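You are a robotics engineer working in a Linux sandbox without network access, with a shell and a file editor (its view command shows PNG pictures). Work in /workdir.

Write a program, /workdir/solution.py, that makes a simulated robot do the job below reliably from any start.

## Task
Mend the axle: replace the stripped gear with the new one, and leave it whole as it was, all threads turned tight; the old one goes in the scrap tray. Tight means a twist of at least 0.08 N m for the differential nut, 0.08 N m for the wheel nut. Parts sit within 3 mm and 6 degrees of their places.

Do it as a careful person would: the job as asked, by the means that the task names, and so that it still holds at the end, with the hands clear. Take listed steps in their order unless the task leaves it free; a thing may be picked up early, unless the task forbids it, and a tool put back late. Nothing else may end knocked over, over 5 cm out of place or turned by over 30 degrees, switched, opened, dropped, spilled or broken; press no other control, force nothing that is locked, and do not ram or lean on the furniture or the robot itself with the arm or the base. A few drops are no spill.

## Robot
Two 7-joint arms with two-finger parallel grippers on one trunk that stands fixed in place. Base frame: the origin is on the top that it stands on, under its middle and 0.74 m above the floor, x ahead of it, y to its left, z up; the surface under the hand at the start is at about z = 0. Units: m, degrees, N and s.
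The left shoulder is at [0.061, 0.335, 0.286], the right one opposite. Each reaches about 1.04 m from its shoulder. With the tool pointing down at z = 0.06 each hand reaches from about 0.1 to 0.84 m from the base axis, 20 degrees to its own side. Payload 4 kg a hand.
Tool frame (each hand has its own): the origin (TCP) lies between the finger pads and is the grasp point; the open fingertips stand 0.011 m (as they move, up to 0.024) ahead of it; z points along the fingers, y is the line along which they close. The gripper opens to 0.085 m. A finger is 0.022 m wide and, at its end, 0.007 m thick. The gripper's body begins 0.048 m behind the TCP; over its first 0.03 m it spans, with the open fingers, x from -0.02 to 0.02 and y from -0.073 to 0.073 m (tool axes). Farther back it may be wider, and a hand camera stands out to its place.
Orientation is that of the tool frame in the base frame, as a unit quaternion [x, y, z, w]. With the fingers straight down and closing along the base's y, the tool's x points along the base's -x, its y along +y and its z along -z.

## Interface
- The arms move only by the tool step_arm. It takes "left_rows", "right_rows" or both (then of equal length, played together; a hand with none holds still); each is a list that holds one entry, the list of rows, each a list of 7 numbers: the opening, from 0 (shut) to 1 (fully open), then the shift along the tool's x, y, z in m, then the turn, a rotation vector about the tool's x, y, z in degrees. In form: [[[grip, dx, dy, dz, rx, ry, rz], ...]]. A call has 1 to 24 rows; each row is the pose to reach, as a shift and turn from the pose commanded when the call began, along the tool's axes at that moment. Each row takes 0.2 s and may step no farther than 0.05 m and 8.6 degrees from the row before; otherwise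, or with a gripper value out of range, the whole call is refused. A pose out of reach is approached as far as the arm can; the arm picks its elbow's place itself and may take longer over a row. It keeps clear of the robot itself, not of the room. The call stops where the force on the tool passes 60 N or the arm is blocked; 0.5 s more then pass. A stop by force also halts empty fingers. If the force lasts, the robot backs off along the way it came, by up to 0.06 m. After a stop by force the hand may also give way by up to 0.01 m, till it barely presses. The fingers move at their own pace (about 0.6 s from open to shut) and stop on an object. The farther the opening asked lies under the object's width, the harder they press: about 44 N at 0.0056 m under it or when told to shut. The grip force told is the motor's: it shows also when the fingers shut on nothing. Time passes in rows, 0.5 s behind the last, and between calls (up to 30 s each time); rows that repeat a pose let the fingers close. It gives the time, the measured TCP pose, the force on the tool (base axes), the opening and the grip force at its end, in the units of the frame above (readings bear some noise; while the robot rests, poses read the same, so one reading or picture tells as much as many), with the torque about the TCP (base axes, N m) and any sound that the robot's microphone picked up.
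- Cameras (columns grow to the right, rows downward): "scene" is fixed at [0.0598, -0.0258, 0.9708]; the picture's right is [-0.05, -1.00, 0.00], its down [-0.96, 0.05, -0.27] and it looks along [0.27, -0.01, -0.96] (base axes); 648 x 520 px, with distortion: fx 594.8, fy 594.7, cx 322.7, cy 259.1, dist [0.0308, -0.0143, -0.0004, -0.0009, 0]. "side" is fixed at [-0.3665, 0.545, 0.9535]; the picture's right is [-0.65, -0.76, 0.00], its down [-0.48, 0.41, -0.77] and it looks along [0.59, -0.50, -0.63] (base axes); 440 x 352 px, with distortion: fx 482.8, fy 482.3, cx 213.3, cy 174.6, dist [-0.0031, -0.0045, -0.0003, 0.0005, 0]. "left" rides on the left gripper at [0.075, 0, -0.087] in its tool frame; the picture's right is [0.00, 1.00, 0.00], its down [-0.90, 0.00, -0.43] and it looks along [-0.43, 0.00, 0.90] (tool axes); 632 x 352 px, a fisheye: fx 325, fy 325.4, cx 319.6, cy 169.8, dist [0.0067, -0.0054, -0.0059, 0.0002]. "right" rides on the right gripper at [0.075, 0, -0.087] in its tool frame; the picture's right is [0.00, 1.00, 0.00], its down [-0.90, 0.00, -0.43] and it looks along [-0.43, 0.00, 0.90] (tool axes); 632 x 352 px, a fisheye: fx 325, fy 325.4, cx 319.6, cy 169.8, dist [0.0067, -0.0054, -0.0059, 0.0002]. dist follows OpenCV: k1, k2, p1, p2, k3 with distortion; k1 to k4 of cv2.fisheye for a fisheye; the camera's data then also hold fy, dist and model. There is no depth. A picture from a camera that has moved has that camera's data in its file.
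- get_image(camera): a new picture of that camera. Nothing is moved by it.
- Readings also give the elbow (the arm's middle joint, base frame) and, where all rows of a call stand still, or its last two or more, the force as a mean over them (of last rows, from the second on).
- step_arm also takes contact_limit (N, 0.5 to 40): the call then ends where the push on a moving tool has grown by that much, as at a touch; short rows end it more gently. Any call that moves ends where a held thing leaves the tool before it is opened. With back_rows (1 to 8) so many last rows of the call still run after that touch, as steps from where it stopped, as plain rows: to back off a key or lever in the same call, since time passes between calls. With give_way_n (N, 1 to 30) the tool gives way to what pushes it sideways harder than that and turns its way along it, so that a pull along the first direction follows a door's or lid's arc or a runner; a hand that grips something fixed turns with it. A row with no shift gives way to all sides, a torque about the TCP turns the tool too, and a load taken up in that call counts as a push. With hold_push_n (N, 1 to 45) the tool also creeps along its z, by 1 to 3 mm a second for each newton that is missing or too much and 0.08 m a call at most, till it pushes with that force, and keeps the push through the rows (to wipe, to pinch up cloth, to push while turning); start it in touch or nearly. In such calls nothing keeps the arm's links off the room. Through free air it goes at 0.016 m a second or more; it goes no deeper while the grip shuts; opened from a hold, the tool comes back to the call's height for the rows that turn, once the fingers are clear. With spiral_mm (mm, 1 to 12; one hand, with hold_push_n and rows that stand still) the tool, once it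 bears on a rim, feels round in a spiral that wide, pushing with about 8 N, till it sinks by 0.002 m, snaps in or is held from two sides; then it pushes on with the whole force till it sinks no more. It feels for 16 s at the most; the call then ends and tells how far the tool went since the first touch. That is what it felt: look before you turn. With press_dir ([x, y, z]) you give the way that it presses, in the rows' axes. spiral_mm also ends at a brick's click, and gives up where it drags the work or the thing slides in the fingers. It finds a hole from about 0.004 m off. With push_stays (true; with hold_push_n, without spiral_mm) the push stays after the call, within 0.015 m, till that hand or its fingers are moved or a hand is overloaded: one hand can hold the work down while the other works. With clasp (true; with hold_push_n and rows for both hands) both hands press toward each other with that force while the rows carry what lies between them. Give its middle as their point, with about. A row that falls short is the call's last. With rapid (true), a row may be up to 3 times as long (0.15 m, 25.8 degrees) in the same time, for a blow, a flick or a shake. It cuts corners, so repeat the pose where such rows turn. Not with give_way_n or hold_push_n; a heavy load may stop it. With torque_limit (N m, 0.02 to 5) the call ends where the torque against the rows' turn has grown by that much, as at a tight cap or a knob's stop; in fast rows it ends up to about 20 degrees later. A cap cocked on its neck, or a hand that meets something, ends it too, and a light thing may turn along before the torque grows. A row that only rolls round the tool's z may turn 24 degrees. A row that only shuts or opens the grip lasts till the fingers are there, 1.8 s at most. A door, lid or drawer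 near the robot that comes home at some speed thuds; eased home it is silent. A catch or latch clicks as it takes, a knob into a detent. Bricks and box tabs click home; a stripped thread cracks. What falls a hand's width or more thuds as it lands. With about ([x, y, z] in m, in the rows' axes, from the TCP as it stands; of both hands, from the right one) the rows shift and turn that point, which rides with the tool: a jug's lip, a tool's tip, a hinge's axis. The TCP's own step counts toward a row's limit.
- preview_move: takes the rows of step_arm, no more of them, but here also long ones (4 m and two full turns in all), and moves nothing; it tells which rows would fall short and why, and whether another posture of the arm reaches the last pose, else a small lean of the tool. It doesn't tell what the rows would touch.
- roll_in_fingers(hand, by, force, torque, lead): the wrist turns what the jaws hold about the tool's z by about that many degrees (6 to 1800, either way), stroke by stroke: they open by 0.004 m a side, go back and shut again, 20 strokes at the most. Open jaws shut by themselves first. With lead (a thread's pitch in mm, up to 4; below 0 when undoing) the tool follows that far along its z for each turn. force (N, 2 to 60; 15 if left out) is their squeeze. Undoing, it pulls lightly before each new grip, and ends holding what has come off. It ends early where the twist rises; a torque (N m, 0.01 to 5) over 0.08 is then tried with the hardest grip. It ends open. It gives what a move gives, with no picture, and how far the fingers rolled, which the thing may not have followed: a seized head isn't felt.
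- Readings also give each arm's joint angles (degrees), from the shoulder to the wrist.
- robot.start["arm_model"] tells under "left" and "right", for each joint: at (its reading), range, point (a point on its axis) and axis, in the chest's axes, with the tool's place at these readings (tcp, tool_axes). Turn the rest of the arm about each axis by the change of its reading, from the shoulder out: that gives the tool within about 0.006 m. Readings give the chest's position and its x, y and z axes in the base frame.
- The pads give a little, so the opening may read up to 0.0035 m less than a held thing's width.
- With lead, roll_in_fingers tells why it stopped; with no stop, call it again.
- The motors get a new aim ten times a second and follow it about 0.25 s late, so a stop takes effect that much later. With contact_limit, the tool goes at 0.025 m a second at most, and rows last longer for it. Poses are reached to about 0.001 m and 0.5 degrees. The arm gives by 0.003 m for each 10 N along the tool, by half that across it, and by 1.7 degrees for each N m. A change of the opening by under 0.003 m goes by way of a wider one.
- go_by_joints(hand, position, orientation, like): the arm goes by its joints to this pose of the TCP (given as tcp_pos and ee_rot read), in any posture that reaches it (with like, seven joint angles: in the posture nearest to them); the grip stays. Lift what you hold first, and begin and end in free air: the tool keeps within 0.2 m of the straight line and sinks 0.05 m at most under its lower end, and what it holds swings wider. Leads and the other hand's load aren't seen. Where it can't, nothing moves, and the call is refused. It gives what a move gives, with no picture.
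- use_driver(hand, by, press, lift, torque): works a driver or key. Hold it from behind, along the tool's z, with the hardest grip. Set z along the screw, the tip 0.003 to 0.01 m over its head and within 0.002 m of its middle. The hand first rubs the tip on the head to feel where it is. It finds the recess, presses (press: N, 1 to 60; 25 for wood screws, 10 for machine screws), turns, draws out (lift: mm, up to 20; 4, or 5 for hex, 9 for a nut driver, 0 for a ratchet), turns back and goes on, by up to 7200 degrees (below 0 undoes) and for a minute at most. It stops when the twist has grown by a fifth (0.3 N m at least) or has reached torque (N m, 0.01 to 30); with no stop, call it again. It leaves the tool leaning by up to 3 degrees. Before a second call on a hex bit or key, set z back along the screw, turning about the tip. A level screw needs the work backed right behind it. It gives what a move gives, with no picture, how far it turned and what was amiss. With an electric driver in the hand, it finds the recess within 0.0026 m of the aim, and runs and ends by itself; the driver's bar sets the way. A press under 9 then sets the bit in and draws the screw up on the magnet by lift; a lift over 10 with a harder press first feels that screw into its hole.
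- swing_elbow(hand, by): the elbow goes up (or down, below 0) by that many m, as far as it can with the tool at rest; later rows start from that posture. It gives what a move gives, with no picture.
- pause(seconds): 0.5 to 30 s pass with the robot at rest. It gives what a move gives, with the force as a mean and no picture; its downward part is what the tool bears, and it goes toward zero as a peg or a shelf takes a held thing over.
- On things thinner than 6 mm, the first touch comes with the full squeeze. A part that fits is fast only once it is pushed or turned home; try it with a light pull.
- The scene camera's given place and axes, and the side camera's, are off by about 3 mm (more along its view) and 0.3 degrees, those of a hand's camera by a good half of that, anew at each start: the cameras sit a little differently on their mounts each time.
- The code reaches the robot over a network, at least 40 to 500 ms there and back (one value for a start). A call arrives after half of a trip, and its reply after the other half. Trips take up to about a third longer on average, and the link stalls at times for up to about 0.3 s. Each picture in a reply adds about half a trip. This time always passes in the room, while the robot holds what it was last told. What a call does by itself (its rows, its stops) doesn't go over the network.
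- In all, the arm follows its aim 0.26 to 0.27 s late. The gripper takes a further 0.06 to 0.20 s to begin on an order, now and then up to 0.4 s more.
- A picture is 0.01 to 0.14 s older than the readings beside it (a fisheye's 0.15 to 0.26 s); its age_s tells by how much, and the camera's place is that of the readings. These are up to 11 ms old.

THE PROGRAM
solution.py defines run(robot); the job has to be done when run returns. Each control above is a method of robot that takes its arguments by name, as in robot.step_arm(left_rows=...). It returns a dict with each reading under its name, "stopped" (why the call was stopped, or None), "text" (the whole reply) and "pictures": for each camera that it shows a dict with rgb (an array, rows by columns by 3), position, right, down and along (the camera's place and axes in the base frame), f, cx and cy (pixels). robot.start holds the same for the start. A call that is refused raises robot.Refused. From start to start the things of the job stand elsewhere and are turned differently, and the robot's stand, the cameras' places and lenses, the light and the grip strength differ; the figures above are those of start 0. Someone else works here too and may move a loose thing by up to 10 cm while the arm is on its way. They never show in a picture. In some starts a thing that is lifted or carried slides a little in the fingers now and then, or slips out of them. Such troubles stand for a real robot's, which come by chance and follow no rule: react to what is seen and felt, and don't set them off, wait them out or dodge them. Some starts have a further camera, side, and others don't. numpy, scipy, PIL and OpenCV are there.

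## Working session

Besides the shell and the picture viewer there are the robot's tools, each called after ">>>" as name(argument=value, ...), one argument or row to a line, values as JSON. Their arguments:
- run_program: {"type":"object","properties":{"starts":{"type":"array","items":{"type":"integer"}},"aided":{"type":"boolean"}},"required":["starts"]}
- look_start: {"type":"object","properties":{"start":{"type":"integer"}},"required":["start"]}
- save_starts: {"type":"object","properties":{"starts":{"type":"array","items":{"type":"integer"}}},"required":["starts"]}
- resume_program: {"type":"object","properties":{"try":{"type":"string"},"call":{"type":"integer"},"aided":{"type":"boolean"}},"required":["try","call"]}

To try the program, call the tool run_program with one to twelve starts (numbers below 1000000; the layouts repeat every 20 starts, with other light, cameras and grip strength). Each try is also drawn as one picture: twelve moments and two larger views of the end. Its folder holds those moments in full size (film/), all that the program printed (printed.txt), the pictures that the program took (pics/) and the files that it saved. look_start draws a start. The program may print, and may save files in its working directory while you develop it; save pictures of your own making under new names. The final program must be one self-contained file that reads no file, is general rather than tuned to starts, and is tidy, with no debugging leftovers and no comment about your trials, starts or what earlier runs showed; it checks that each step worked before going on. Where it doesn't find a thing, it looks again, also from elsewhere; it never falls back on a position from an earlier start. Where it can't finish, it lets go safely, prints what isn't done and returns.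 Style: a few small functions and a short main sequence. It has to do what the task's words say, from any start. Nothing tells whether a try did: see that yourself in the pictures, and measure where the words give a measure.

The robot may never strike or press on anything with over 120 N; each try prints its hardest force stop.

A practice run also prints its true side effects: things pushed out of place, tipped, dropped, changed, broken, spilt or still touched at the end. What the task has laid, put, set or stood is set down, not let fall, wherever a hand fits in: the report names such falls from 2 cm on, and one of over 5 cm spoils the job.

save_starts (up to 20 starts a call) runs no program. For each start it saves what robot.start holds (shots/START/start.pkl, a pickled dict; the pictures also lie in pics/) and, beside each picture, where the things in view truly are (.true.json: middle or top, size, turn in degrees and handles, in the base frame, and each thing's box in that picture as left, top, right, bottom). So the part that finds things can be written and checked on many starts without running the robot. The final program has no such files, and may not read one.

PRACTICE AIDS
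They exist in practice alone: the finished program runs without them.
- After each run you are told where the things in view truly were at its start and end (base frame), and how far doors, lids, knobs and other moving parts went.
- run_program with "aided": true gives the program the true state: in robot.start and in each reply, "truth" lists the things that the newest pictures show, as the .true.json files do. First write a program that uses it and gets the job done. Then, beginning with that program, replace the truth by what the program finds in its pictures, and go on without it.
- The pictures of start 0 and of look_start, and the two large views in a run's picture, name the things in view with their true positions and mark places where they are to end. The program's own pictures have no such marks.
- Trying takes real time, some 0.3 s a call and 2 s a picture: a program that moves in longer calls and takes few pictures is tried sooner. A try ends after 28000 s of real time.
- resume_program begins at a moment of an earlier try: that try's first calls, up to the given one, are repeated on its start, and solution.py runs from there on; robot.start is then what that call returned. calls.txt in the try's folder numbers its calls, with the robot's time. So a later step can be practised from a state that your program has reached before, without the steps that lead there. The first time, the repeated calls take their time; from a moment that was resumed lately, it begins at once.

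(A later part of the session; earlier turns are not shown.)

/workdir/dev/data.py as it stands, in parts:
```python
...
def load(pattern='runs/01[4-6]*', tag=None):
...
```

>>> run_program(
  starts=[100,101,102,103,104,105,106,107,108,109,110,111],
)

```text
start 100: the program ran to its end; ended at 977 s after 470 calls; force stops 0; side effects: none; picture: runs/029_start100/film.png
truly, at the start (base frame, m): new gear middle [0.298, 0.155, 0.019], turned -90.0 degrees; foam wheel middle [0.283, -0.01, 0.086], turned -90.0 degrees; wheel nut middle [0.283, -0.01, 0.115], turned -90.0 degrees; stripped gear middle [0.283, -0.01, 0.056], turned -90.0 degrees; scrap tray top [0.268, -0.173, 0.006], turned 103.0 degrees; leaflet middle [0.588, -0.041, 0.133], turned -89.0 degrees; scrap tray middle [0.268, -0.173, 0.013], turned -77.0 degrees; small bearing carrier middle [0.31, 0.38, 0.008], turned -90.0 degrees; drive cup middle [0.383, 0.42, 0.015], turned -90.0 degrees
truly, at the end (base frame, m): new gear middle [0.283, -0.01, 0.056], turned -90.0 degrees; foam wheel middle [0.283, -0.01, 0.086], turned -90.0 degrees; wheel nut middle [0.283, -0.01, 0.115], turned -105.0 degrees; stripped gear middle [0.268, -0.174, 0.01], turned -67.0 degrees; scrap tray top [0.268, -0.173, 0.006], turned 103.0 degrees; scrap tray middle [0.268, -0.173, 0.013], turned -77.0 degrees; leaflet middle [0.588, -0.041, 0.133], turned -89.0 degrees
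The axle is mended.

start 101: the program ran to its end; ended at 916 s after 449 calls; force stops 0; side effects: none; picture: runs/029_start101/film.png
truly, at the start (base frame, m): new gear middle [0.248, 0.155, 0.019], turned -90.0 degrees; foam wheel middle [0.233, -0.01, 0.086], turned -90.0 degrees; wheel nut middle [0.233, -0.01, 0.115], turned -90.0 degrees; stripped gear middle [0.233, -0.01, 0.056], turned -90.0 degrees; scrap tray top [0.339, -0.116, 0.006], turned 128.0 degrees; scrap tray middle [0.339, -0.116, 0.013], turned -52.0 degrees; leaflet middle [0.539, 0.02, 0.133], turned -92.0 degrees
truly, at the end (base frame, m): new gear middle [0.233, -0.01, 0.056], turned -90.0 degrees; foam wheel middle [0.233, -0.01, 0.086], turned -91.0 degrees; wheel nut middle [0.233, -0.01, 0.115], turned -77.0 degrees; stripped gear middle [0.338, -0.116, 0.01], turned -42.0 degrees; scrap tray top [0.339, -0.116, 0.006], turned 128.0 degrees; scrap tray middle [0.339, -0.116, 0.013], turned -52.0 degrees; leaflet middle [0.539, 0.02, 0.133], turned -92.0 degrees
The axle is mended.

start 102: the program ran to its end; ended at 824 s after 449 calls; force stops 0; side effects: none; picture: runs/029_start102/film.png
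truly, at the start (base frame, m): new gear middle [0.298, 0.155, 0.019], turned -90.0 degrees; foam wheel middle [0.283, -0.01, 0.086], turned -90.0 degrees; wheel nut middle [0.283, -0.01, 0.115], turned -90.0 degrees; stripped gear middle [0.283, -0.01, 0.056], turned -90.0 degrees; scrap tray top [0.321, -0.194, 0.006], turned 61.0 degrees; scrap tray middle [0.321, -0.194, 0.013], turned -119.0 degrees; leaflet middle [0.596, -0.005, 0.133], turned -89.0 degrees; small bearing carrier middle [0.31, 0.38, 0.008], turned -90.0 degrees; drive cup middle [0.383, 0.42, 0.015], turned -90.0 degrees
truly, at the end (base frame, m): new gear middle [0.283, -0.01, 0.056], turned -89.0 degrees; foam wheel middle [0.283, -0.01, 0.086], turned -90.0 degrees; wheel nut middle [0.283, -0.01, 0.115], turned -73.0 degrees; stripped gear middle [0.32, -0.192, 0.01], turned -118.0 degrees; scrap tray top [0.321, -0.194, 0.006], turned 61.0 degrees; scrap tray middle [0.321, -0.194, 0.013], turned -119.0 degrees; leaflet middle [0.596, -0.005, 0.133], turned -89.0 degrees
The axle is mended.

start 103: the program ran to its end; ended at 723 s after 494 calls; force stops 0; side effects: none; picture: runs/029_start103/film.png
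truly, at the start (base frame, m): new gear middle [0.148, 0.205, 0.019], turned -90.0 degrees; foam wheel middle [0.133, 0.04, 0.086], turned -90.0 degrees; wheel nut middle [0.133, 0.04, 0.115], turned -90.0 degrees; stripped gear middle [0.133, 0.04, 0.056], turned -90.0 degrees; scrap tray top [0.167, -0.138, 0.006], turned 59.0 degrees; leaflet middle [0.433, 0.013, 0.133], turned -90.0 degrees; drive cup middle [0.233, 0.47, 0.015], turned -90.0 degrees; leaflet middle [0.438, 0.66, 0.133], turned -90.0 degrees; belt pulley middle [0.233, 0.535, 0.009], turned -90.0 degrees; small bearing carrier middle [0.16, 0.43, 0.008], turned -90.0 degrees; scrap tray middle [0.167, -0.138, 0.013], turned -121.0 degrees; small bearing carrier middle [0.16, 0.485, 0.008], turned -90.0 degrees
truly, at the end (base frame, m): new gear middle [0.133, 0.04, 0.056], turned -90.0 degrees; differential hub middle [0.133, 0.04, 0.068], turned -90.0 degrees; thrust bearing middle [0.133, 0.04, 0.079], turned -90.0 degrees; differential spring middle [0.133, 0.041, 0.088], turned -88.0 degrees; foam wheel middle [0.225, -0.025, 0.024], turned -90.0 degrees; differential nut middle [0.223, 0.095, 0.007], turned -143.0 degrees; wheel nut middle [0.209, 0.069, 0.008], turned -136.0 degrees; stripped gear middle [0.166, -0.137, 0.01], turned -120.0 degrees; scrap tray top [0.167, -0.138, 0.006], turned 59.0 degrees; leaflet middle [0.433, 0.013, 0.133], turned -90.0 degrees; scrap tray middle [0.167, -0.138, 0.013], turned -121.0 degrees; small bearing carrier middle [0.16, 0.43, 0.008], turned -90.0 degrees; drive cup middle [0.233, 0.47, 0.015], turned -90.0 degrees
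Stopped: too many tries with the differential nut. Not done: put_on differential nut, put_on wheel, put_on wheel nut

start 104: the program ran to its end; ended at 976 s after 456 calls; force stops 0; side effects: none; picture: runs/029_start104/film.png
truly, at the start (base frame, m): new gear middle [0.298, 0.205, 0.019], turned -90.0 degrees; foam wheel middle [0.283, 0.04, 0.086], turned -90.0 degrees; wheel nut middle [0.283, 0.04, 0.115], turned -90.0 degrees; stripped gear middle [0.283, 0.04, 0.056], turned -90.0 degrees; scrap tray top [0.256, -0.088, 0.006], turned 76.0 degrees; leaflet middle [0.581, 0.093, 0.133], turned -90.0 degrees; scrap tray middle [0.256, -0.088, 0.013], turned -104.0 degrees; small bearing carrier middle [0.31, 0.43, 0.008], turned -90.0 degrees; drive cup middle [0.383, 0.47, 0.015], turned -90.0 degrees; small bearing carrier middle [0.31, 0.485, 0.008], turned -90.0 degrees; upper gear case middle [0.228, 0.459, 0.013], turned -90.0 degrees
truly, at the end (base frame, m): new gear middle [0.283, 0.04, 0.056], turned -90.0 degrees; foam wheel middle [0.283, 0.04, 0.086], turned -89.0 degrees; wheel nut middle [0.283, 0.04, 0.115], turned -74.0 degrees; stripped gear middle [0.256, -0.089, 0.01], turned -104.0 degrees; scrap tray top [0.256, -0.088, 0.006], turned 76.0 degrees; scrap tray middle [0.256, -0.088, 0.013], turned -104.0 degrees; leaflet middle [0.581, 0.093, 0.133], turned -90.0 degrees
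The axle is mended.

start 105: the program ran to its end; ended at 793 s after 436 calls; force stops 0; side effects: none; picture: runs/029_start105/film.png
truly, at the start (base frame, m): new gear middle [0.298, 0.205, 0.019], turned -90.0 degrees; foam wheel middle [0.283, 0.04, 0.086], turned -90.0 degrees; wheel nut middle [0.283, 0.04, 0.115], turned -90.0 degrees; stripped gear middle [0.283, 0.04, 0.056], turned -90.0 degrees; scrap tray top [0.262, -0.096, 0.006], turned 80.0 degrees; leaflet middle [0.592, 0.067, 0.133], turned -89.0 degrees; scrap tray middle [0.262, -0.096, 0.013], turned -100.0 degrees; drive cup middle [0.383, 0.47, 0.015], turned -90.0 degrees; small bearing carrier middle [0.31, 0.43, 0.008], turned -90.0 degrees; belt pulley middle [0.383, 0.535, 0.009], turned -90.0 degrees; small bearing carrier middle [0.31, 0.485, 0.008], turned -90.0 degrees; large bearing carrier middle [0.318, 0.54, 0.008], turned -90.0 degrees
truly, at the end (base frame, m): new gear middle [0.283, 0.04, 0.056], turned -90.0 degrees; foam wheel middle [0.283, 0.04, 0.086], turned -90.0 degrees; wheel nut middle [0.283, 0.04, 0.115], turned -70.0 degrees; stripped gear middle [0.262, -0.097, 0.01], turned -100.0 degrees; scrap tray top [0.262, -0.096, 0.006], turned 80.0 degrees; scrap tray middle [0.262, -0.096, 0.013], turned -100.0 degrees; leaflet middle [0.592, 0.067, 0.133], turned -89.0 degrees
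The axle is mended.

start 106: the program ran to its end; ended at 832 s after 411 calls; force stops 0; side effects: none; picture: runs/029_start106/film.png
truly, at the start (base frame, m): new gear middle [0.248, 0.205, 0.019], turned -90.0 degrees; foam wheel middle [0.233, 0.04, 0.086], turned -90.0 degrees; wheel nut middle [0.233, 0.04, 0.115], turned -90.0 degrees; stripped gear middle [0.233, 0.04, 0.056], turned -90.0 degrees; scrap tray top [0.225, -0.096, 0.006], turned 94.0 degrees; leaflet middle [0.541, 0.03, 0.133], turned -88.0 degrees; scrap tray middle [0.225, -0.096, 0.013], turned -86.0 degrees; drive cup middle [0.333, 0.47, 0.015], turned -90.0 degrees; small bearing carrier middle [0.26, 0.43, 0.008], turned -90.0 degrees; small bearing carrier middle [0.26, 0.485, 0.008], turned -90.0 degrees; upper gear case middle [0.178, 0.459, 0.013], turned -90.0 degrees; belt pulley middle [0.333, 0.535, 0.009], turned -90.0 degrees
truly, at the end (base frame, m): new gear middle [0.233, 0.04, 0.056], turned -89.0 degrees; foam wheel middle [0.233, 0.04, 0.086], turned -90.0 degrees; wheel nut middle [0.233, 0.04, 0.115], turned -73.0 degrees; stripped gear middle [0.225, -0.096, 0.01], turned -85.0 degrees; scrap tray top [0.225, -0.096, 0.006], turned 94.0 degrees; scrap tray middle [0.225, -0.096, 0.013], turned -86.0 degrees; leaflet middle [0.541, 0.03, 0.133], turned -88.0 degrees
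The axle is mended.

start 107: the program ran to its end; ended at 903 s after 452 calls; force stops 0; side effects: none; picture: runs/029_start107/film.png
truly, at the start (base frame, m): new gear middle [0.248, 0.205, 0.019], turned -90.0 degrees; foam wheel middle [0.233, 0.04, 0.086], turned -90.0 degrees; wheel nut middle [0.233, 0.04, 0.115], turned -90.0 degrees; stripped gear middle [0.233, 0.04, 0.056], turned -90.0 degrees; scrap tray top [0.227, -0.165, 0.006], turned 108.0 degrees; leaflet middle [0.538, 0.072, 0.133], turned -90.0 degrees; drive cup middle [0.333, 0.47, 0.015], turned -90.0 degrees; small bearing carrier middle [0.26, 0.43, 0.008], turned -90.0 degrees; scrap tray middle [0.227, -0.165, 0.013], turned -72.0 degrees; small bearing carrier middle [0.26, 0.485, 0.008], turned -90.0 degrees; upper gear case middle [0.178, 0.459, 0.013], turned -90.0 degrees; belt pulley middle [0.333, 0.535, 0.009], turned -90.0 degrees; large bearing carrier middle [0.268, 0.54, 0.008], turned -90.0 degrees
truly, at the end (base frame, m): foam wheel middle [0.233, 0.04, 0.086], turned -90.0 degrees; wheel nut middle [0.233, 0.04, 0.115], turned -73.0 degrees; stripped gear middle [0.228, -0.167, 0.01], turned -73.0 degrees; scrap tray top [0.227, -0.165, 0.006], turned 108.0 degrees; scrap tray middle [0.227, -0.165, 0.013], turned -72.0 degrees; leaflet middle [0.538, 0.072, 0.133], turned -90.0 degrees
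The axle is mended.

start 108: the program ran to its end; ended at 1039 s after 596 calls; force stops 0; side effects: none; picture: runs/029_start108/film.png
truly, at the start (base frame, m): new gear middle [0.298, 0.155, 0.019], turned -90.0 degrees; foam wheel middle [0.283, -0.01, 0.086], turned -90.0 degrees; wheel nut middle [0.283, -0.01, 0.115], turned -90.0 degrees; stripped gear middle [0.283, -0.01, 0.056], turned -90.0 degrees; scrap tray top [0.37, -0.134, 0.006], turned 79.0 degrees; leaflet middle [0.601, -0.025, 0.133], turned -89.0 degrees; scrap tray middle [0.37, -0.134, 0.013], turned -101.0 degrees; small bearing carrier middle [0.31, 0.38, 0.008], turned -90.0 degrees; drive cup middle [0.383, 0.42, 0.015], turned -90.0 degrees
truly, at the end (base frame, m): new gear middle [0.283, -0.01, 0.056], turned -81.0 degrees; foam wheel middle [0.283, -0.009, 0.086], turned -91.0 degrees; wheel nut middle [0.283, -0.01, 0.115], turned -71.0 degrees; stripped gear middle [0.37, -0.134, 0.01], turned -100.0 degrees; scrap tray top [0.37, -0.134, 0.006], turned 79.0 degrees; scrap tray middle [0.37, -0.134, 0.013], turned -101.0 degrees; leaflet middle [0.601, -0.025, 0.133], turned -89.0 degrees
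The axle is mended.

start 109: the program ran to its end; ended at 866 s after 448 calls; force stops 0; side effects: none; picture: runs/029_start109/film.png
truly, at the start (base frame, m): new gear middle [0.348, 0.205, 0.019], turned -90.0 degrees; foam wheel middle [0.333, 0.04, 0.086], turned -90.0 degrees; wheel nut middle [0.333, 0.04, 0.115], turned -90.0 degrees; stripped gear middle [0.333, 0.04, 0.056], turned -90.0 degrees; scrap tray top [0.419, -0.063, 0.006], turned 73.0 degrees; scrap tray middle [0.419, -0.063, 0.013], turned -107.0 degrees; leaflet middle [0.639, 0.068, 0.133], turned -93.0 degrees
truly, at the end (base frame, m): new gear middle [0.333, 0.04, 0.056], turned -91.0 degrees; foam wheel middle [0.333, 0.04, 0.086], turned -90.0 degrees; wheel nut middle [0.333, 0.04, 0.115], turned -77.0 degrees; stripped gear middle [0.419, -0.062, 0.01], turned -107.0 degrees; scrap tray top [0.419, -0.063, 0.006], turned 73.0 degrees; scrap tray middle [0.419, -0.063, 0.013], turned -107.0 degrees; leaflet middle [0.639, 0.068, 0.133], turned -93.0 degrees
The axle is mended.

start 110: the program ran to its end; ended at 797 s after 381 calls; force stops 0; side effects: none; picture: runs/029_start110/film.png
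truly, at the start (base frame, m): new gear middle [0.298, 0.155, 0.019], turned -90.0 degrees; foam wheel middle [0.283, -0.01, 0.086], turned -90.0 degrees; wheel nut middle [0.283, -0.01, 0.115], turned -90.0 degrees; stripped gear middle [0.283, -0.01, 0.056], turned -90.0 degrees; scrap tray top [0.405, -0.161, 0.006], turned 97.0 degrees; scrap tray middle [0.405, -0.161, 0.013], turned -83.0 degrees; leaflet middle [0.6, -0.025, 0.133], turned -90.0 degrees; small bearing carrier middle [0.31, 0.38, 0.008], turned -90.0 degrees
truly, at the end (base frame, m): new gear middle [0.283, -0.01, 0.056], turned -89.0 degrees; foam wheel middle [0.283, -0.01, 0.086], turned -89.0 degrees; wheel nut middle [0.283, -0.01, 0.115], turned -68.0 degrees; stripped gear middle [0.404, -0.161, 0.01], turned -82.0 degrees; scrap tray top [0.405, -0.161, 0.006], turned 97.0 degrees; scrap tray middle [0.405, -0.161, 0.013], turned -83.0 degrees; leaflet middle [0.6, -0.025, 0.133], turned -90.0 degrees
The axle is mended.

start 111: the program ran to its end; ended at 851 s after 385 calls; force stops 0; side effects: none; picture: runs/029_start111/film.png
truly, at the start (base frame, m): new gear middle [0.298, 0.155, 0.019], turned -90.0 degrees; foam wheel middle [0.283, -0.01, 0.086], turned -90.0 degrees; wheel nut middle [0.283, -0.01, 0.115], turned -90.0 degrees; stripped gear middle [0.283, -0.01, 0.056], turned -90.0 degrees; scrap tray top [0.293, -0.194, 0.006], turned 65.0 degrees; leaflet middle [0.592, -0.034, 0.133], turned -92.0 degrees; scrap tray middle [0.293, -0.194, 0.013], turned -115.0 degrees; small bearing carrier middle [0.31, 0.38, 0.008], turned -90.0 degrees; drive cup middle [0.383, 0.42, 0.015], turned -90.0 degrees; small bearing carrier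 middle [0.31, 0.435, 0.008], turned -90.0 degrees
truly, at the end (base frame, m): new gear middle [0.283, -0.01, 0.056], turned -90.0 degrees; foam wheel middle [0.283, -0.01, 0.086], turned -89.0 degrees; wheel nut middle [0.283, -0.01, 0.115], turned -69.0 degrees; stripped gear middle [0.294, -0.194, 0.01], turned -115.0 degrees; scrap tray top [0.293, -0.194, 0.006], turned 65.0 degrees; scrap tray middle [0.293, -0.194, 0.013], turned -115.0 degrees; leaflet middle [0.592, -0.034, 0.133], turned -92.0 degrees
The axle is mended.
```

```bash
cd /workdir; ls runs/029_start103 runs/029_start103/pics | head -30; ls runs/029_start103/pics | tail -64 | tr '\n' ' '; cat runs/029_start103/pics/$(ls runs/029_start103/pics | grep json | tail -1); cat dev/mont.py
```

```text
runs/029_start103:
calls.txt
film
film.png
pics
printed.txt
solution.py

runs/029_start103/pics:
000_left.json
000_left.png
000_right.json
000_right.png
000_scene.json
000_scene.png
000_side.json
000_side.png
009_right.json
009_right.png
011_right.json
011_right.png
015_right.json
015_right.png
019_right.json
019_right.png
028_left.json
028_left.png
032_left.json
032_left.png
036_left.json
314_left.json 314_left.png 324_left.json 324_left.png 333_left.json 333_left.png 335_left.json 335_left.png 338_left.json 338_left.png 349_left.json 349_left.png 351_left.json 351_left.png 356_left.json 356_left.png 359_left.json 359_left.png 362_left.json 362_left.png 379_left.json 379_left.png 388_left.json 388_left.png 390_left.json 390_left.png 393_left.json 393_left.png 406_left.json 406_left.png 409_left.json 409_left.png 418_left.json 418_left.png 421_left.json 421_left.png 430_left.json 430_left.png 434_left.json 434_left.png 444_left.json 444_left.png 447_left.json 447_left.png 459_left.json 459_left.png 462_left.json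 462_left.png 476_left.json 476_left.png 479_left.json 479_left.png 490_left.json 490_left.png 493_left.json 493_left.png 508_left.json 508_left.png 512_left.json 512_left.png 527_left.json 527_left.png 530_left.json 530_left.png {"position": [0.2997, 0.0971, 0.1479], "right": [0.0032, -1.0, -0.0001], "down": [-0.9019, -0.0029, 0.4319], "along": [-0.4319, -0.0013, -0.9019], "f": 325.0, "cx": 319.6, "cy": 169.8, "fy": 325.4, "dist": [0.0067, -0.0054, -0.0059, 0.0002], "model": "fisheye", "age_s": 0.245}import sys, cv2, numpy as np, glob, os
# usage: mont.py out cols scale crop(x0,y0,x1,y1|-) files...
out, cols, sc, crop = sys.argv[1], int(sys.argv[2]), float(sys.argv[3]), sys.argv[4]
ims = []
for f in sys.argv[5:]:
    im = cv2.imread(f)
    if im is None: continue
    if im.shape[:2] == (352, 632): im = im[::-1, ::-1]
    if crop != '-':
        x0, y0, x1, y1 = map(int, crop.split(',')); im = im[y0:y1, x0:x1]
    im = cv2.resize(im, None, fx=sc, fy=sc, interpolation=cv2.INTER_CUBIC if sc > 1 else cv2.INTER_AREA)
    g = float(os.environ.get('GAMMA', 1))
    if g != 1: im = (255 * (im / 255.) ** g).astype(np.uint8)
    cv2.putText(im, os.path.basename(f)[:-4], (3, 14), 0, 0.5, (0, 255, 255), 1)
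    ims.append(im)
h = max(i.shape[0] for i in ims); w = max(i.shape[1] for i in ims)
ims = [cv2.copyMakeBorder(i, 0, h - i.shape[0], 0, w - i.shape[1], 0) for i in ims]
while len(ims) % cols: ims.append(np.zeros_like(ims[0]))
cv2.imwrite(out, np.vstack([np.hstack(ims[i:i + cols]) for i in range(0, len(ims), cols)]))
```

View /workdir/runs/029_start103/film.png

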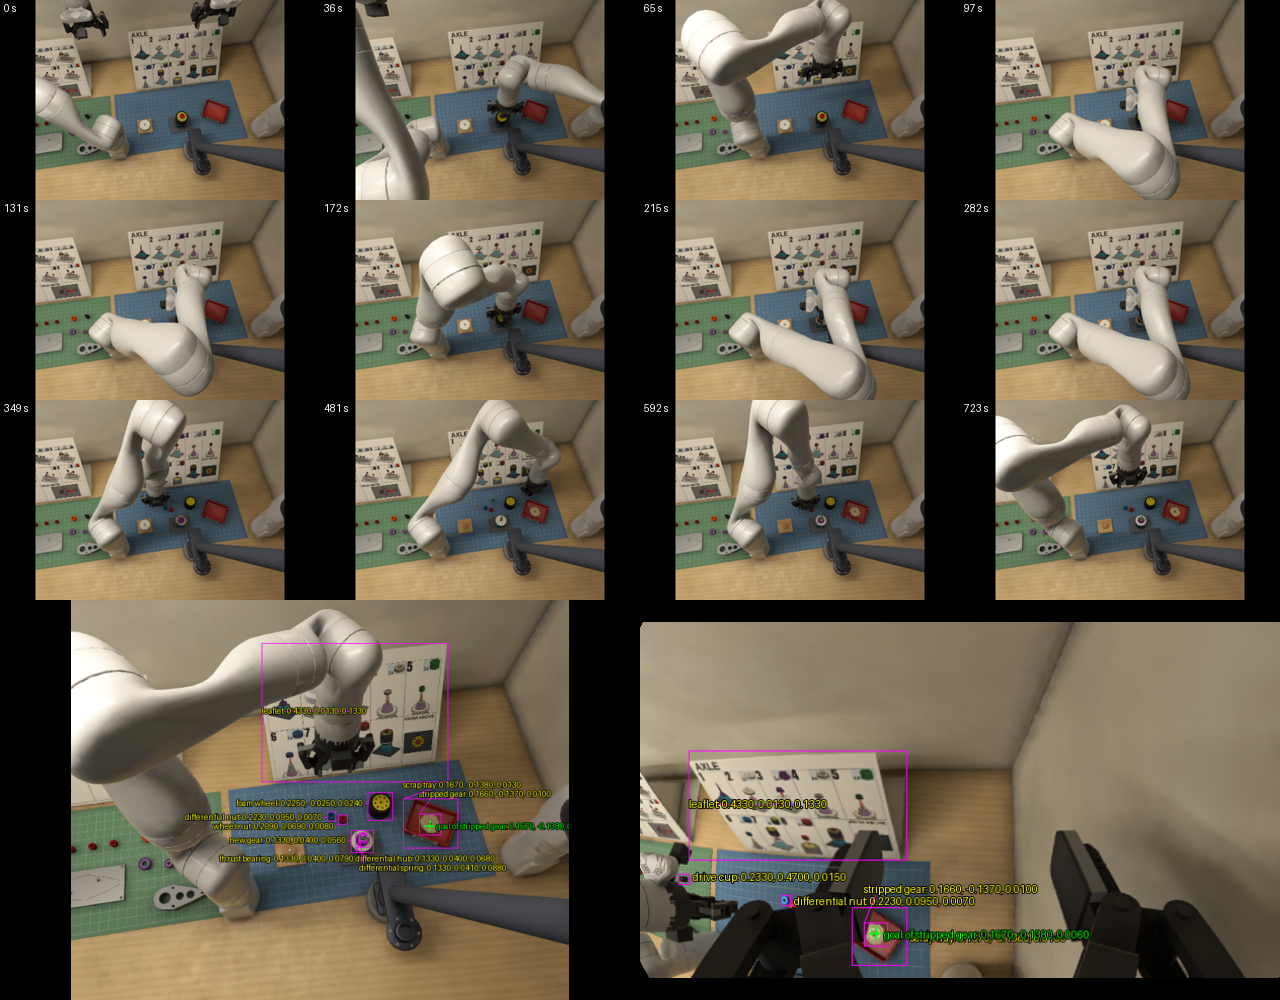

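```bash
cd /workdir; P=runs/029_start103/pics; python dev/mont.py /tmp/a.png 3 0.66 - $P/{359,362,390,393,406,409,418,421,430,434,527,530}_left.png; tail -45 runs/029_start103/calls.txt | tr '\n' ';'
```

```text
450 681.4 s step_arm;451 682.2 s step_arm;452 683.0 s step_arm;453 684.1 s step_arm;454 684.9 s step_arm;455 685.7 s step_arm;456 686.5 s step_arm;457 687.3 s step_arm;458 688.5 s step_arm;459 689.7 s step_arm;460 691.3 s step_arm;461 692.1 s step_arm;462 692.2 s get_image;463 693.3 s step_arm;464 694.9 s step_arm;465 695.0 s get_image;466 696.2 s step_arm;467 697.0 s step_arm;468 697.8 s step_arm;469 698.6 s step_arm;470 699.9 s step_arm;471 700.7 s step_arm;472 701.5 s step_arm;473 702.3 s step_arm;474 703.1 s step_arm;475 703.9 s step_arm;476 704.9 s step_arm;477 706.1 s step_arm;478 707.7 s step_arm;479 708.5 s step_arm;480 708.6 s get_image;481 709.6 s step_arm;482 711.2 s step_arm;483 711.3 s get_image;484 712.6 s step_arm;485 713.4 s step_arm;486 714.5 s step_arm;487 715.3 s step_arm;488 716.1 s step_arm;489 716.9 s step_arm;490 717.7 s step_arm;491 718.7 s step_arm;492 719.9 s step_arm;493 721.1 s step_arm;494 723.1 s step_arm;
```

View /tmp/a.png

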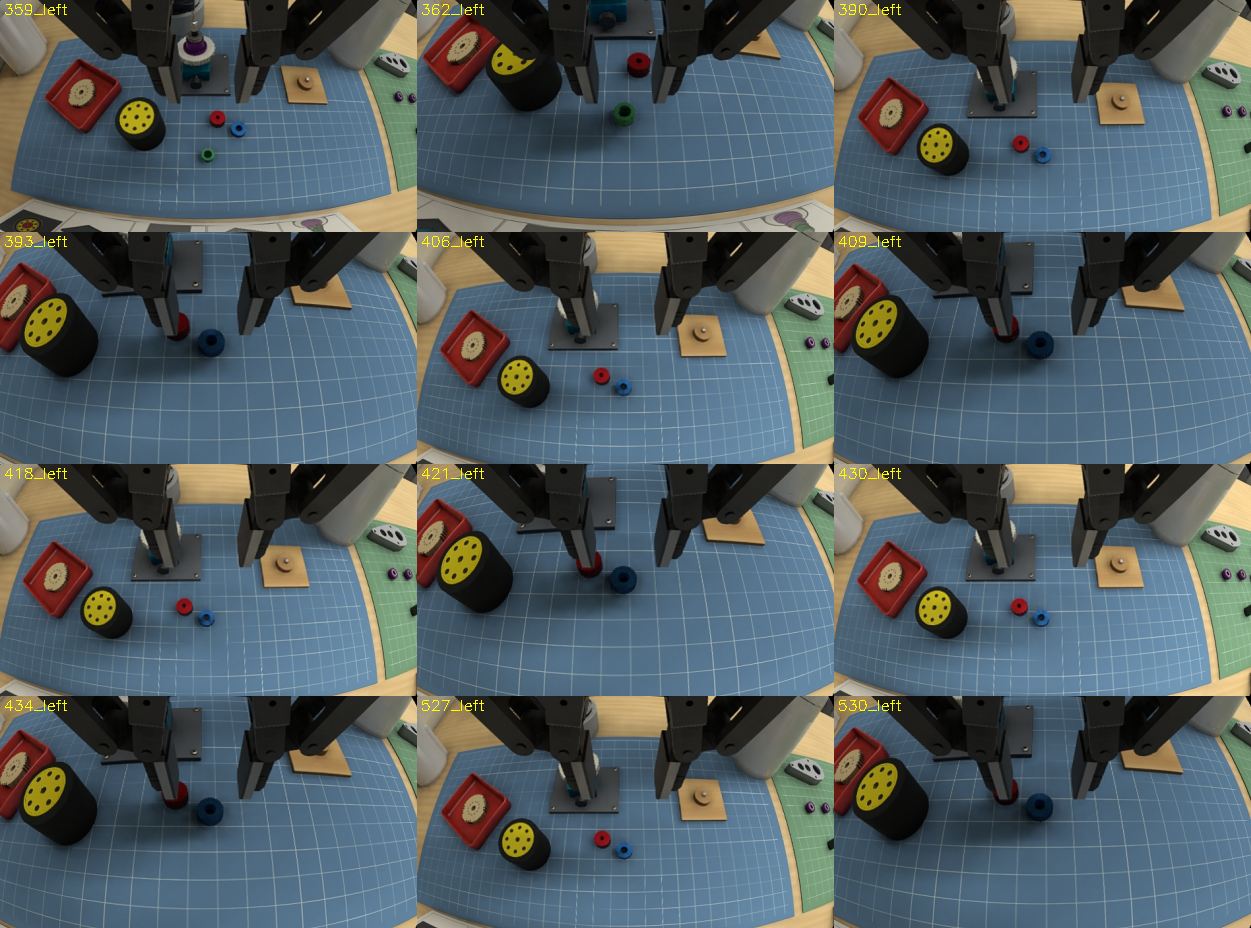

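```bash
cd /workdir; P=runs/029_start108/pics; python - <<'EOF'
import glob, json, numpy as np
for f in sorted(glob.glob('/workdir/runs/029_start108/pics/*.json'))[4:]:
    j = json.load(open(f)); r = np.array(j['right']); d = np.array(j['down']); a = np.array(j['along'])
    x = -0.9*d - 0.43*a; z = -0.43*d + 0.9*a
    tcp = np.array(j['position']) - 0.075*x + 0.087*z
    print(f.split('/')[-1][:-5], np.round(tcp*1e3).astype(int).tolist(), round(np.degrees(np.arctan2(-r[0], r[1]))), end=' | ')
EOF
```

```text
009_right [290, 0, 331] 180 | 013_right [287, -10, 164] -35 | 016_right [286, -10, 165] 145 | 026_left [285, -11, 165] -147 | 030_left [283, -9, 164] 33 | 035_left [380, -8, 271] -180 | 037_left [384, -9, 271] -180 | 041_left [284, -9, 169] -33 | 077_left [376, -7, 168] 180 | 083_left [375, -9, 74] 180 | 086_left [285, -9, 167] 180 | 100_left [375, 57, 167] -180 | 106_left [373, 57, 107] -180 | 110_left [287, -9, 170] -33 | 145_left [409, -27, 168] -180 | 150_left [408, -27, 71] -180 | 153_left [281, -6, 168] 180 | 172_left [375, 144, 169] 180 | 177_left [375, 146, 72] 180 | 180_left [283, -7, 167] -180 | 195_left [410, 141, 169] -180 | 200_left [410, 140, 69] 180 | 204_left [284, -7, 170] -180 | 215_left [373, 193, 169] -180 | 221_left [375, 197, 81] -180 | 224_left [284, -7, 169] 180 | 234_left [371, -133, 169] 169 | 239_left [371, -133, 74] 169 | 242_left [371, -134, 168] 169 | 244_left [295, 162, 171] 180 | 247_left [302, 155, 74] 180 | 258_left [283, -7, 169] 180 | 270_left [285, -9, 168] 180 | 272_left [372, 196, 170] 180 | 275_left [374, 200, 68] 180 | 287_left [284, -9, 169] -180 | 291_left [284, -10, 169] 130 | 294_left [284, -10, 169] -130 | 297_left [386, -10, 271] -180 | 299_left [306, 44, 167] -180 | 301_left [285, -8, 167] -180 | 304_left [285, -9, 169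] 130 | 307_left [284, -8, 169] -130 | 309_left [384, -8, 271] -180 | 313_left [306, 43, 69] -120 | 327_left [306, 43, 170] 180 | 331_left [306, 49, 70] -120 | 342_left [308, 49, 169] 180 | 346_left [305, 50, 69] -120 | 359_left [305, 49, 168] -180 | 361_left [286, -9, 168] 180 | 363_left [284, -8, 168] 130 | 366_left [284, -8, 168] -130 | 370_left [385, -7, 272] 180 | 374_left [306, 45, 69] -120 | 386_left [307, 48, 168] -180 | 390_left [302, 52, 69] -120 | 402_left [305, 52, 169] 180 | 406_left [302, 51, 70] -105 | 420_left [283, -9, 171] 180 | 422_left [374, 196, 169] 180 | 428_left [374, 197, 79] 180 | 431_left [376, 197, 168] -180 | 434_left [378, 197, 69] -180 | 446_left [283, -8, 168] 180 | 457_left [284, -9, 170] 180 | 459_left [410, 140, 167] -180 | 462_left [408, 143, 60] 180 | 474_left [285, -9, 169] -180 | 486_left [284, -10, 169] -180 | 488_left [371, 148, 168] 180 | 491_left [374, 151, 64] 180 | 504_left [286, -8, 172] 180 | 514_left [284, -8, 169] 180 | 517_left [411, -28, 169] 180 | 520_left [411, -28, 62] 180 | 530_left [284, -10, 171] -81 | 569_left [284, -10, 169] 137 | 572_left [376, 60, 167] 180 | 575_left [375, 59, 96] 180 | 585_left [286, -11, 166] 180 | 591_left [284, -9, 170] 180 | 593_left [374, -12, 170] -180 | 596_left [376, -13, 64] -180 | 608_left [283, -9, 169] -81 | 647_left [283, -10, 169] 136 | 
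```

View /workdir/runs/029_start108/film.png

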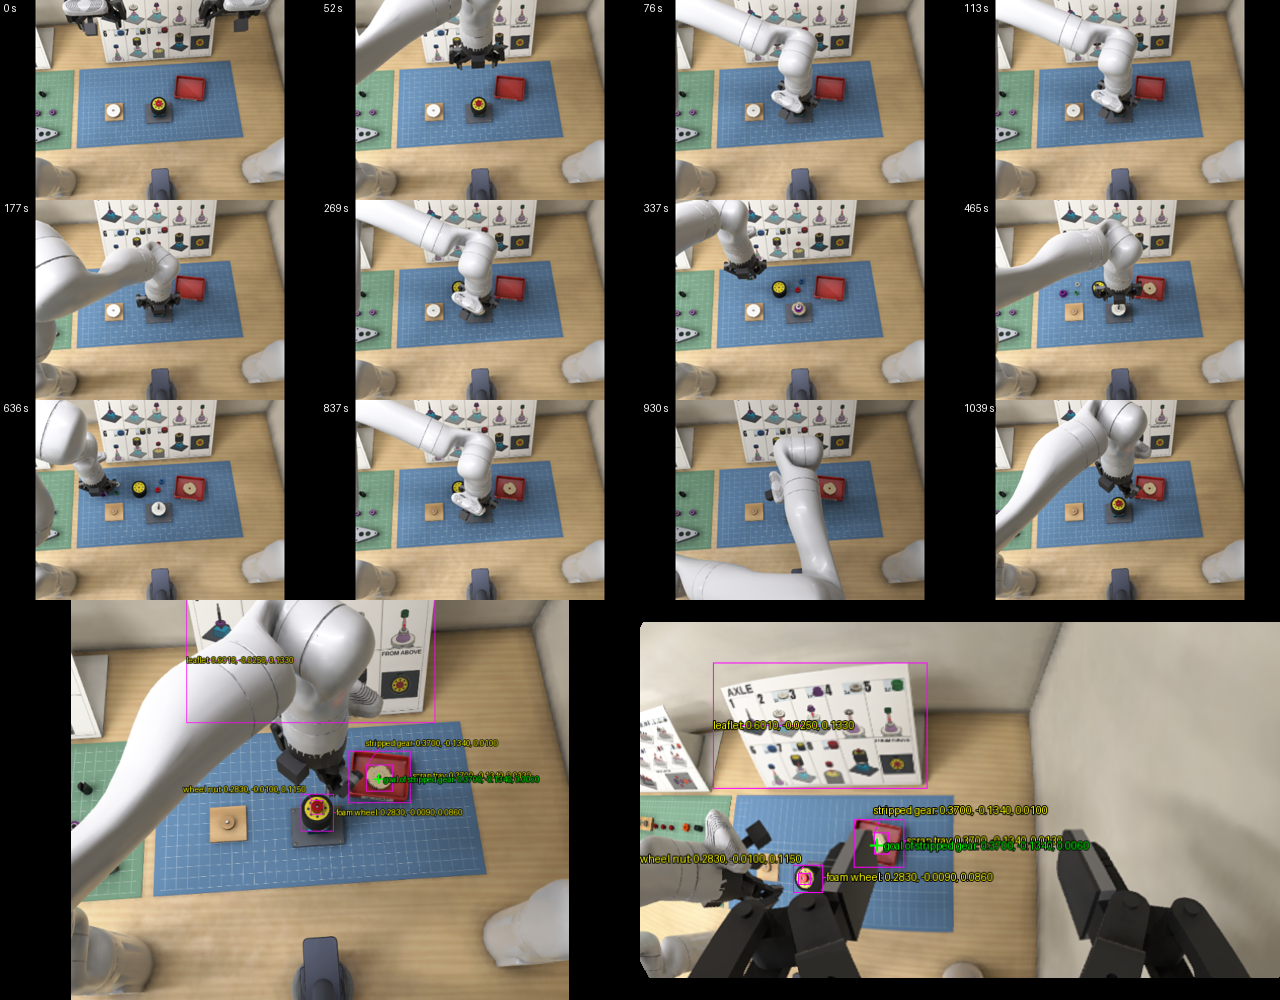

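```bash
cd /workdir; P=runs/029_start108/pics; python dev/mont.py /tmp/a.png 3 0.66 - $P/{275,287,297,299,313,327,331,342,346,359,374,386,390,406,420}_left.png
```

```text
(no output)
```

View /tmp/a.png

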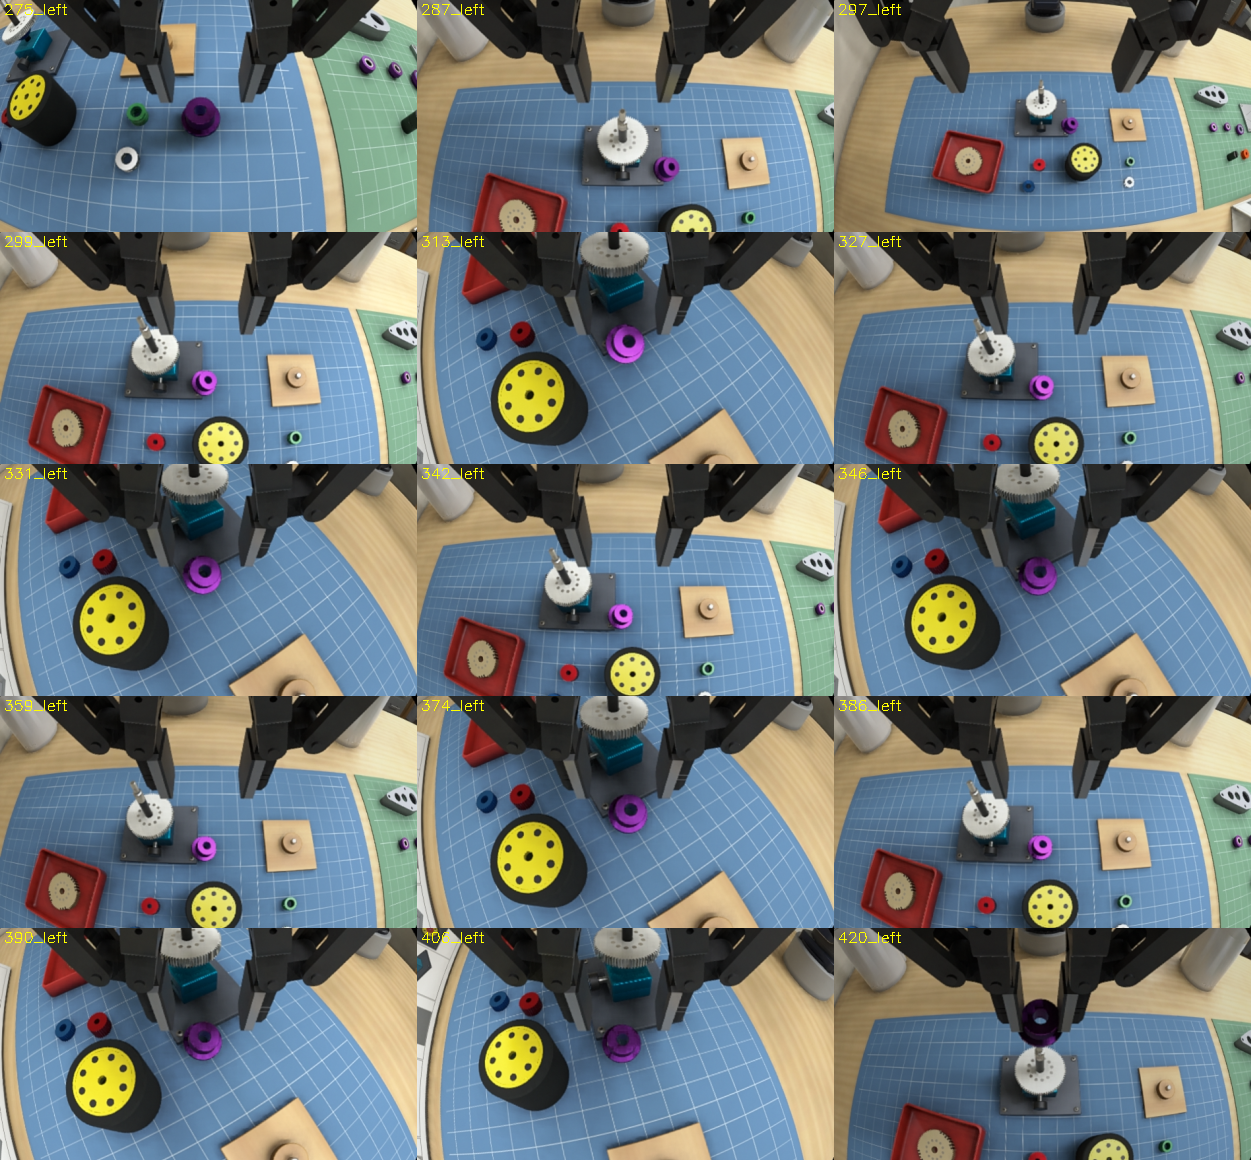

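```bash
cd /workdir; for d in runs/02[2-8]_* runs/01[5-9]_* runs/020*; do if grep -q -i 'DROPPED\|left the tool' $d/log.txt 2>/dev/null; then echo "=== $d"; grep -i -B5 -A4 'DROPPED\|left the tool' $d/log.txt | sed -E 's/ J\[[^]]*\] ey[-0-9.]*//; s/\(left hand\)|\(right hand\)//; s/  +/ /g; s/ tl\[[^]]*\]//' | cut -c1-210 | head -24; fi; done
```

```text
=== runs/023_start3
147 t364 fetch/take_off/grip/reach/go L [132.4 39.3 102.7] yaw-180 F[0.6, 0.1, 0.4] Mz0.01 g40.2/0 
148 t365 fetch/take_off/grip/go L [132.8 39.6 89.8] yaw-180 F[0.5, -1.2, 0.1] Mz0.01 g40.2/0 
149 t366 fetch/take_off/grip/reach/go L [132.7 39.4 90.1] yaw-180 F[-0.1, -0.1, 1.0] Mz0.02 g40.2/0 
150 t368 fetch/take_off/grip/set_gap L [133.1 39.6 91.1] yaw-180 F[0.8, 0.6, 0.1] Mz0.0 g21.9/39 
151 t370 fetch/take_off/lift_off/rise/go L [132.7 39.9 94.6] yaw180 F[0.2, -0.6, -0.1] Mz0.01 g21.9/39 
152 t372 fetch/take_off/lift_off/rise/go L [133.4 40.5 155. ] yaw-180 F[0.8, 0.8, -0.2] Mz-0.03 g13.9/0 row 8 : the held thing left the tool 
 !! DROPPED in fetch hub
153 t374 L [133.5 40. 155.3] yaw-180 F[-1.2, -0.1, -0.3] Mz0.01 g40.0/0 
154 t375 fetch/travel/rise/go L [133.3 40.1 167.7] yaw-180 F[-0.2, 1.0, -0.4] Mz0.0 g40.0/0 
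155 t376 fetch/travel/go L [132.6 39.5 168.6] yaw-180 F[0.9, -0.5, 0.3] Mz0.01 g40.0/0 
156 t376 fetch/look PIC left hub
=== runs/023_start36
147 t339 fetch/take_off/grip/reach/go L [233.2 39.4 103.2] yaw-180 F[-0.5, -0.3, 0.3] Mz0.01 g39.8/0 
148 t340 fetch/take_off/grip/go L [233.3 39.3 90.4] yaw-180 F[-0.2, -0.5, 0.2] Mz0.0 g39.8/0 
149 t341 fetch/take_off/grip/reach/go L [233.4 39.2 90.6] yaw180 F[-0.1, 0.4, 0.4] Mz0.03 g39.8/0 
150 t343 fetch/take_off/grip/set_gap L [232.2 39.5 90.4] yaw-180 F[0.7, 2.4, -0.6] Mz-0.04 g22.1/38 
151 t344 fetch/take_off/lift_off/rise/go L [232.4 39.5 93.6] yaw-180 F[0.5, 2.6, -1.7] Mz-0.03 g22.1/37 
152 t347 fetch/take_off/lift_off/rise/go L [232.8 39.9 167.8] yaw180 F[0.1, 0.8, 0.2] Mz-0.02 g14.1/0 row 8 : the held thing left the tool 
 !! DROPPED in fetch hub
153 t349 L [232.8 39.9 167.6] yaw180 F[0.1, -0.5, -0.1] Mz-0.01 g40.0/0 
154 t350 fetch/travel/go L [232.8 39.9 167.6] yaw180 F[-0.3, 0.0, -0.3] Mz-0.01 g40.0/0 
155 t350 fetch/look PIC left hub
 fit hub [232.7 39.4 58. ] by [ 0. 0. -30.] edge 0.37 colour 0.77
=== runs/023_start5
235 t435 fetch/pick_up/grip/reach/go L [444.3 -28.4 28.4] yaw90 F[0.4, -0.3, 0.0] Mz0.02 g35.7/0 
236 t436 fetch/pick_up/grip/set_gap L [444.2 -28.8 28.3] yaw90 F[-0.5, -0.2, -0.4] Mz0.0 g17.8/23 
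237 t437 fetch/pick_up/rise/go L [443.8 -28.5 48.8] yaw90 F[-0.3, 0.1, -0.4] Mz-0.04 g17.8/22 
238 t439 put_on/travel/rise/go L [444.5 -28.6 168.6] yaw90 F[0.6, -0.2, -0.6] Mz0.0 g17.8/23 
239 t440 put_on/travel/go L [443.7 -29.2 168.2] yaw-180 F[-0.4, -0.5, -0.3] Mz-0.01 g9.6/0 ['heard: thud']
 !! DROPPED in put_on thrust bearing
240 t442 L [443.8 -29. 168.1] yaw-180 F[0.7, 0.0, -0.5] Mz0.01 g36.4/0 
241 t443 fetch/travel/go L [443.8 -29. 168.1] yaw-180 F[-1.0, 0.4, 0.6] Mz0.01 g36.4/0 
242 t443 fetch/look PIC left thrust bearing
 T thrust bearing [0.443, -0.029, 0.005] yaw 13.0 tilt 0 [0.002, 0.008]
=== runs/026_start19
141 t363 fetch/take_off/lift_off/go L [133.5 39.8 152.4] yaw180 F[0.7, -0.3, -0.1] Mz0.02 g17.9/18 
142 t364 park/travel/rise/go L [133.2 40.2 168.3] yaw180 F[-0.6, -0.1, -0.2] Mz0.01 g17.9/18 
143 t368 park/travel/go L [ 263.6 -200.1 168.2] yaw-180 F[0.1, 0.4, 0.1] Mz-0.02 g17.9/18 
144 t368 park/look PIC left thrust bearing
 T thrust bearing [0.264, -0.2, 0.144] yaw -90.0 tilt 1 [0.141, 0.147]
145 t369 park/set_down/go L [ 264.4 -199.5 118.2] yaw-180 F[0.2, 0.7, -1.7] Mz-0.03 g9.2/0 row 4 : the held thing left the tool ['heard: thud']
 !! DROPPED in park thrust bearing
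146 t372 L [ 264.4 -200.2 120.1] yaw-180 F[0.3, -0.1, -0.6] Mz-0.02 g36.3/0 
147 t373 fetch/travel/rise/go L [ 263. -199.5 169.3] yaw-180 F[-0.1, -0.2, 0.9] Mz0.0 g36.3/0 
148 t374 fetch/travel/go L [ 264.1 -199.9 167.8] yaw180 F[-0.1, 0.3, -0.2] Mz-0.02 g36.3/0 
149 t374 fetch/look PIC left thrust bearing
=== runs/016_start10
432 t885 screw_on/tighten L [283.3 -9.2 120.9] yaw-136 F[0.7, 0.3, -0.3] Mz0.07 g19.5/27 
433 t887 screw_on/tighten L [283.4 -9.1 120.9] yaw-140 F[1.2, -2.6, 0.1] Mz0.08 g19.5/26 
NOT DONE Stuck('the differential nut did not get tight')
434 t887 look/picture PIC left failed
 T differential nut [0.283, -0.01, 0.098] yaw -73.0 tilt 0 [0.094, 0.103]
435 t889 go L [284. -8.4 160.7] yaw-140 F[1.2, 0.3, 1.6] Mz0.0 g11.6/0 row 3 : the held thing left the tool 
436 t889 look/picture PIC left failed
437 t895 repose L [279.9 79.7 300.2] yaw180 F[1.0, -0.3, -0.4] Mz-0.01 g11.6/0 
438 t895 look/picture PIC left failed
wall 1542 began 77440
=== runs/016_start15
524 t1015 screw_on/tighten L [183. 40.2 136.5] yaw-143 F[-0.4, -2.5, -0.4] Mz0.05 g19.5/27 
525 t1017 screw_on/tighten L [183.4 40.4 136.3] yaw-146 F[-1.0, 0.9, 4.2] Mz0.09 g19.5/26 
NOT DONE Stuck('the wheel nut did not get tight')
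526 t1017 look/picture PIC left failed
 T wheel nut [0.183, 0.04, 0.115] yaw -84.0 tilt 0 [0.109, 0.121]
527 t1019 go L [181.1 41.3 184.7] yaw-146 F[0.0, -0.1, -0.2] Mz0.01 g11.8/0 row 3 : the held thing left the tool 
528 t1019 look/picture PIC left failed
529 t1025 repose L [280.2 79.9 300.3] yaw180 F[-0.1, -0.6, -0.2] Mz-0.03 g11.8/0 
530 t1025 look/picture PIC left failed
wall 1954 began 77363
=== runs/016_start16
424 t874 screw_on/tighten L [233.1 40.2 120.7] yaw-138 F[-2.9, -0.1, -0.4] Mz0.04 g19.4/26 
425 t876 screw_on/tighten L [232.9 39.9 120.8] yaw-142 F[-2.8, 1.0, 0.0] Mz0.08 g19.4/27 
NOT DONE Stuck('the differential nut did not get tight')
426 t876 look/picture PIC left failed
 T differential nut [0.233, 0.04, 0.098] yaw -74.0 tilt 0 [0.094, 0.103]
427 t878 go L [235.3 37. 163.5] yaw-142 F[-1.0, 0.3, 0.1] Mz0.02 g11.7/0 row 3 : the held thing left the tool 
428 t878 look/picture PIC left failed
429 t884 repose L [280.1 80.1 300.1] yaw-180 F[0.5, 0.5, 0.1] Mz0.01 g11.7/0 
430 t884 look/picture PIC left failed
wall 1509 began 77402
=== runs/016_start5
208 t362 pick_up/grip/go L [428.3 40.2 28.1] yaw-180 F[0.7, -0.4, -0.7] Mz0.02 g35.9/0 
209 t363 pick_up/grip/reach/go L [427.1 40.6 28.1] yaw-180 F[0.4, -0.1, 0.4] Mz-0.01 g35.9/0 
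210 t364 pick_up/grip/reach/go L [428.2 40.1 28.3] yaw-180 F[-0.3, 0.1, -0.9] Mz0.0 g35.9/0 
211 t365 pick_up/grip/set_gap L [428.1 40.1 28.2] yaw-180 F[0.6, 0.6, 0.4] Mz0.0 g17.7/23 
212 t366 pick_up/go L [428.3 39.6 48.2] yaw-180 F[0.0, -0.1, -0.1] Mz0.02 g17.7/22 
213 t368 put_on/over_shaft/travel/go L [427. 40.2 167.7] yaw-180 F[0.3, 0.6, 0.0] Mz0.03 g9.6/0 row 4 : the held thing left the tool 
NOT DONE Dropped()
214 t368 look/picture PIC left failed
 T thrust bearing [0.427, 0.041, 0.005] yaw -76.0 tilt 0 [0.002, 0.008]
215 t370 go L [426.5 40.1 250.4] yaw-180 F[-0.3, 0.6, 0.2] Mz-0.06 g9.6/0 
216 t370 look/picture PIC left failed
```

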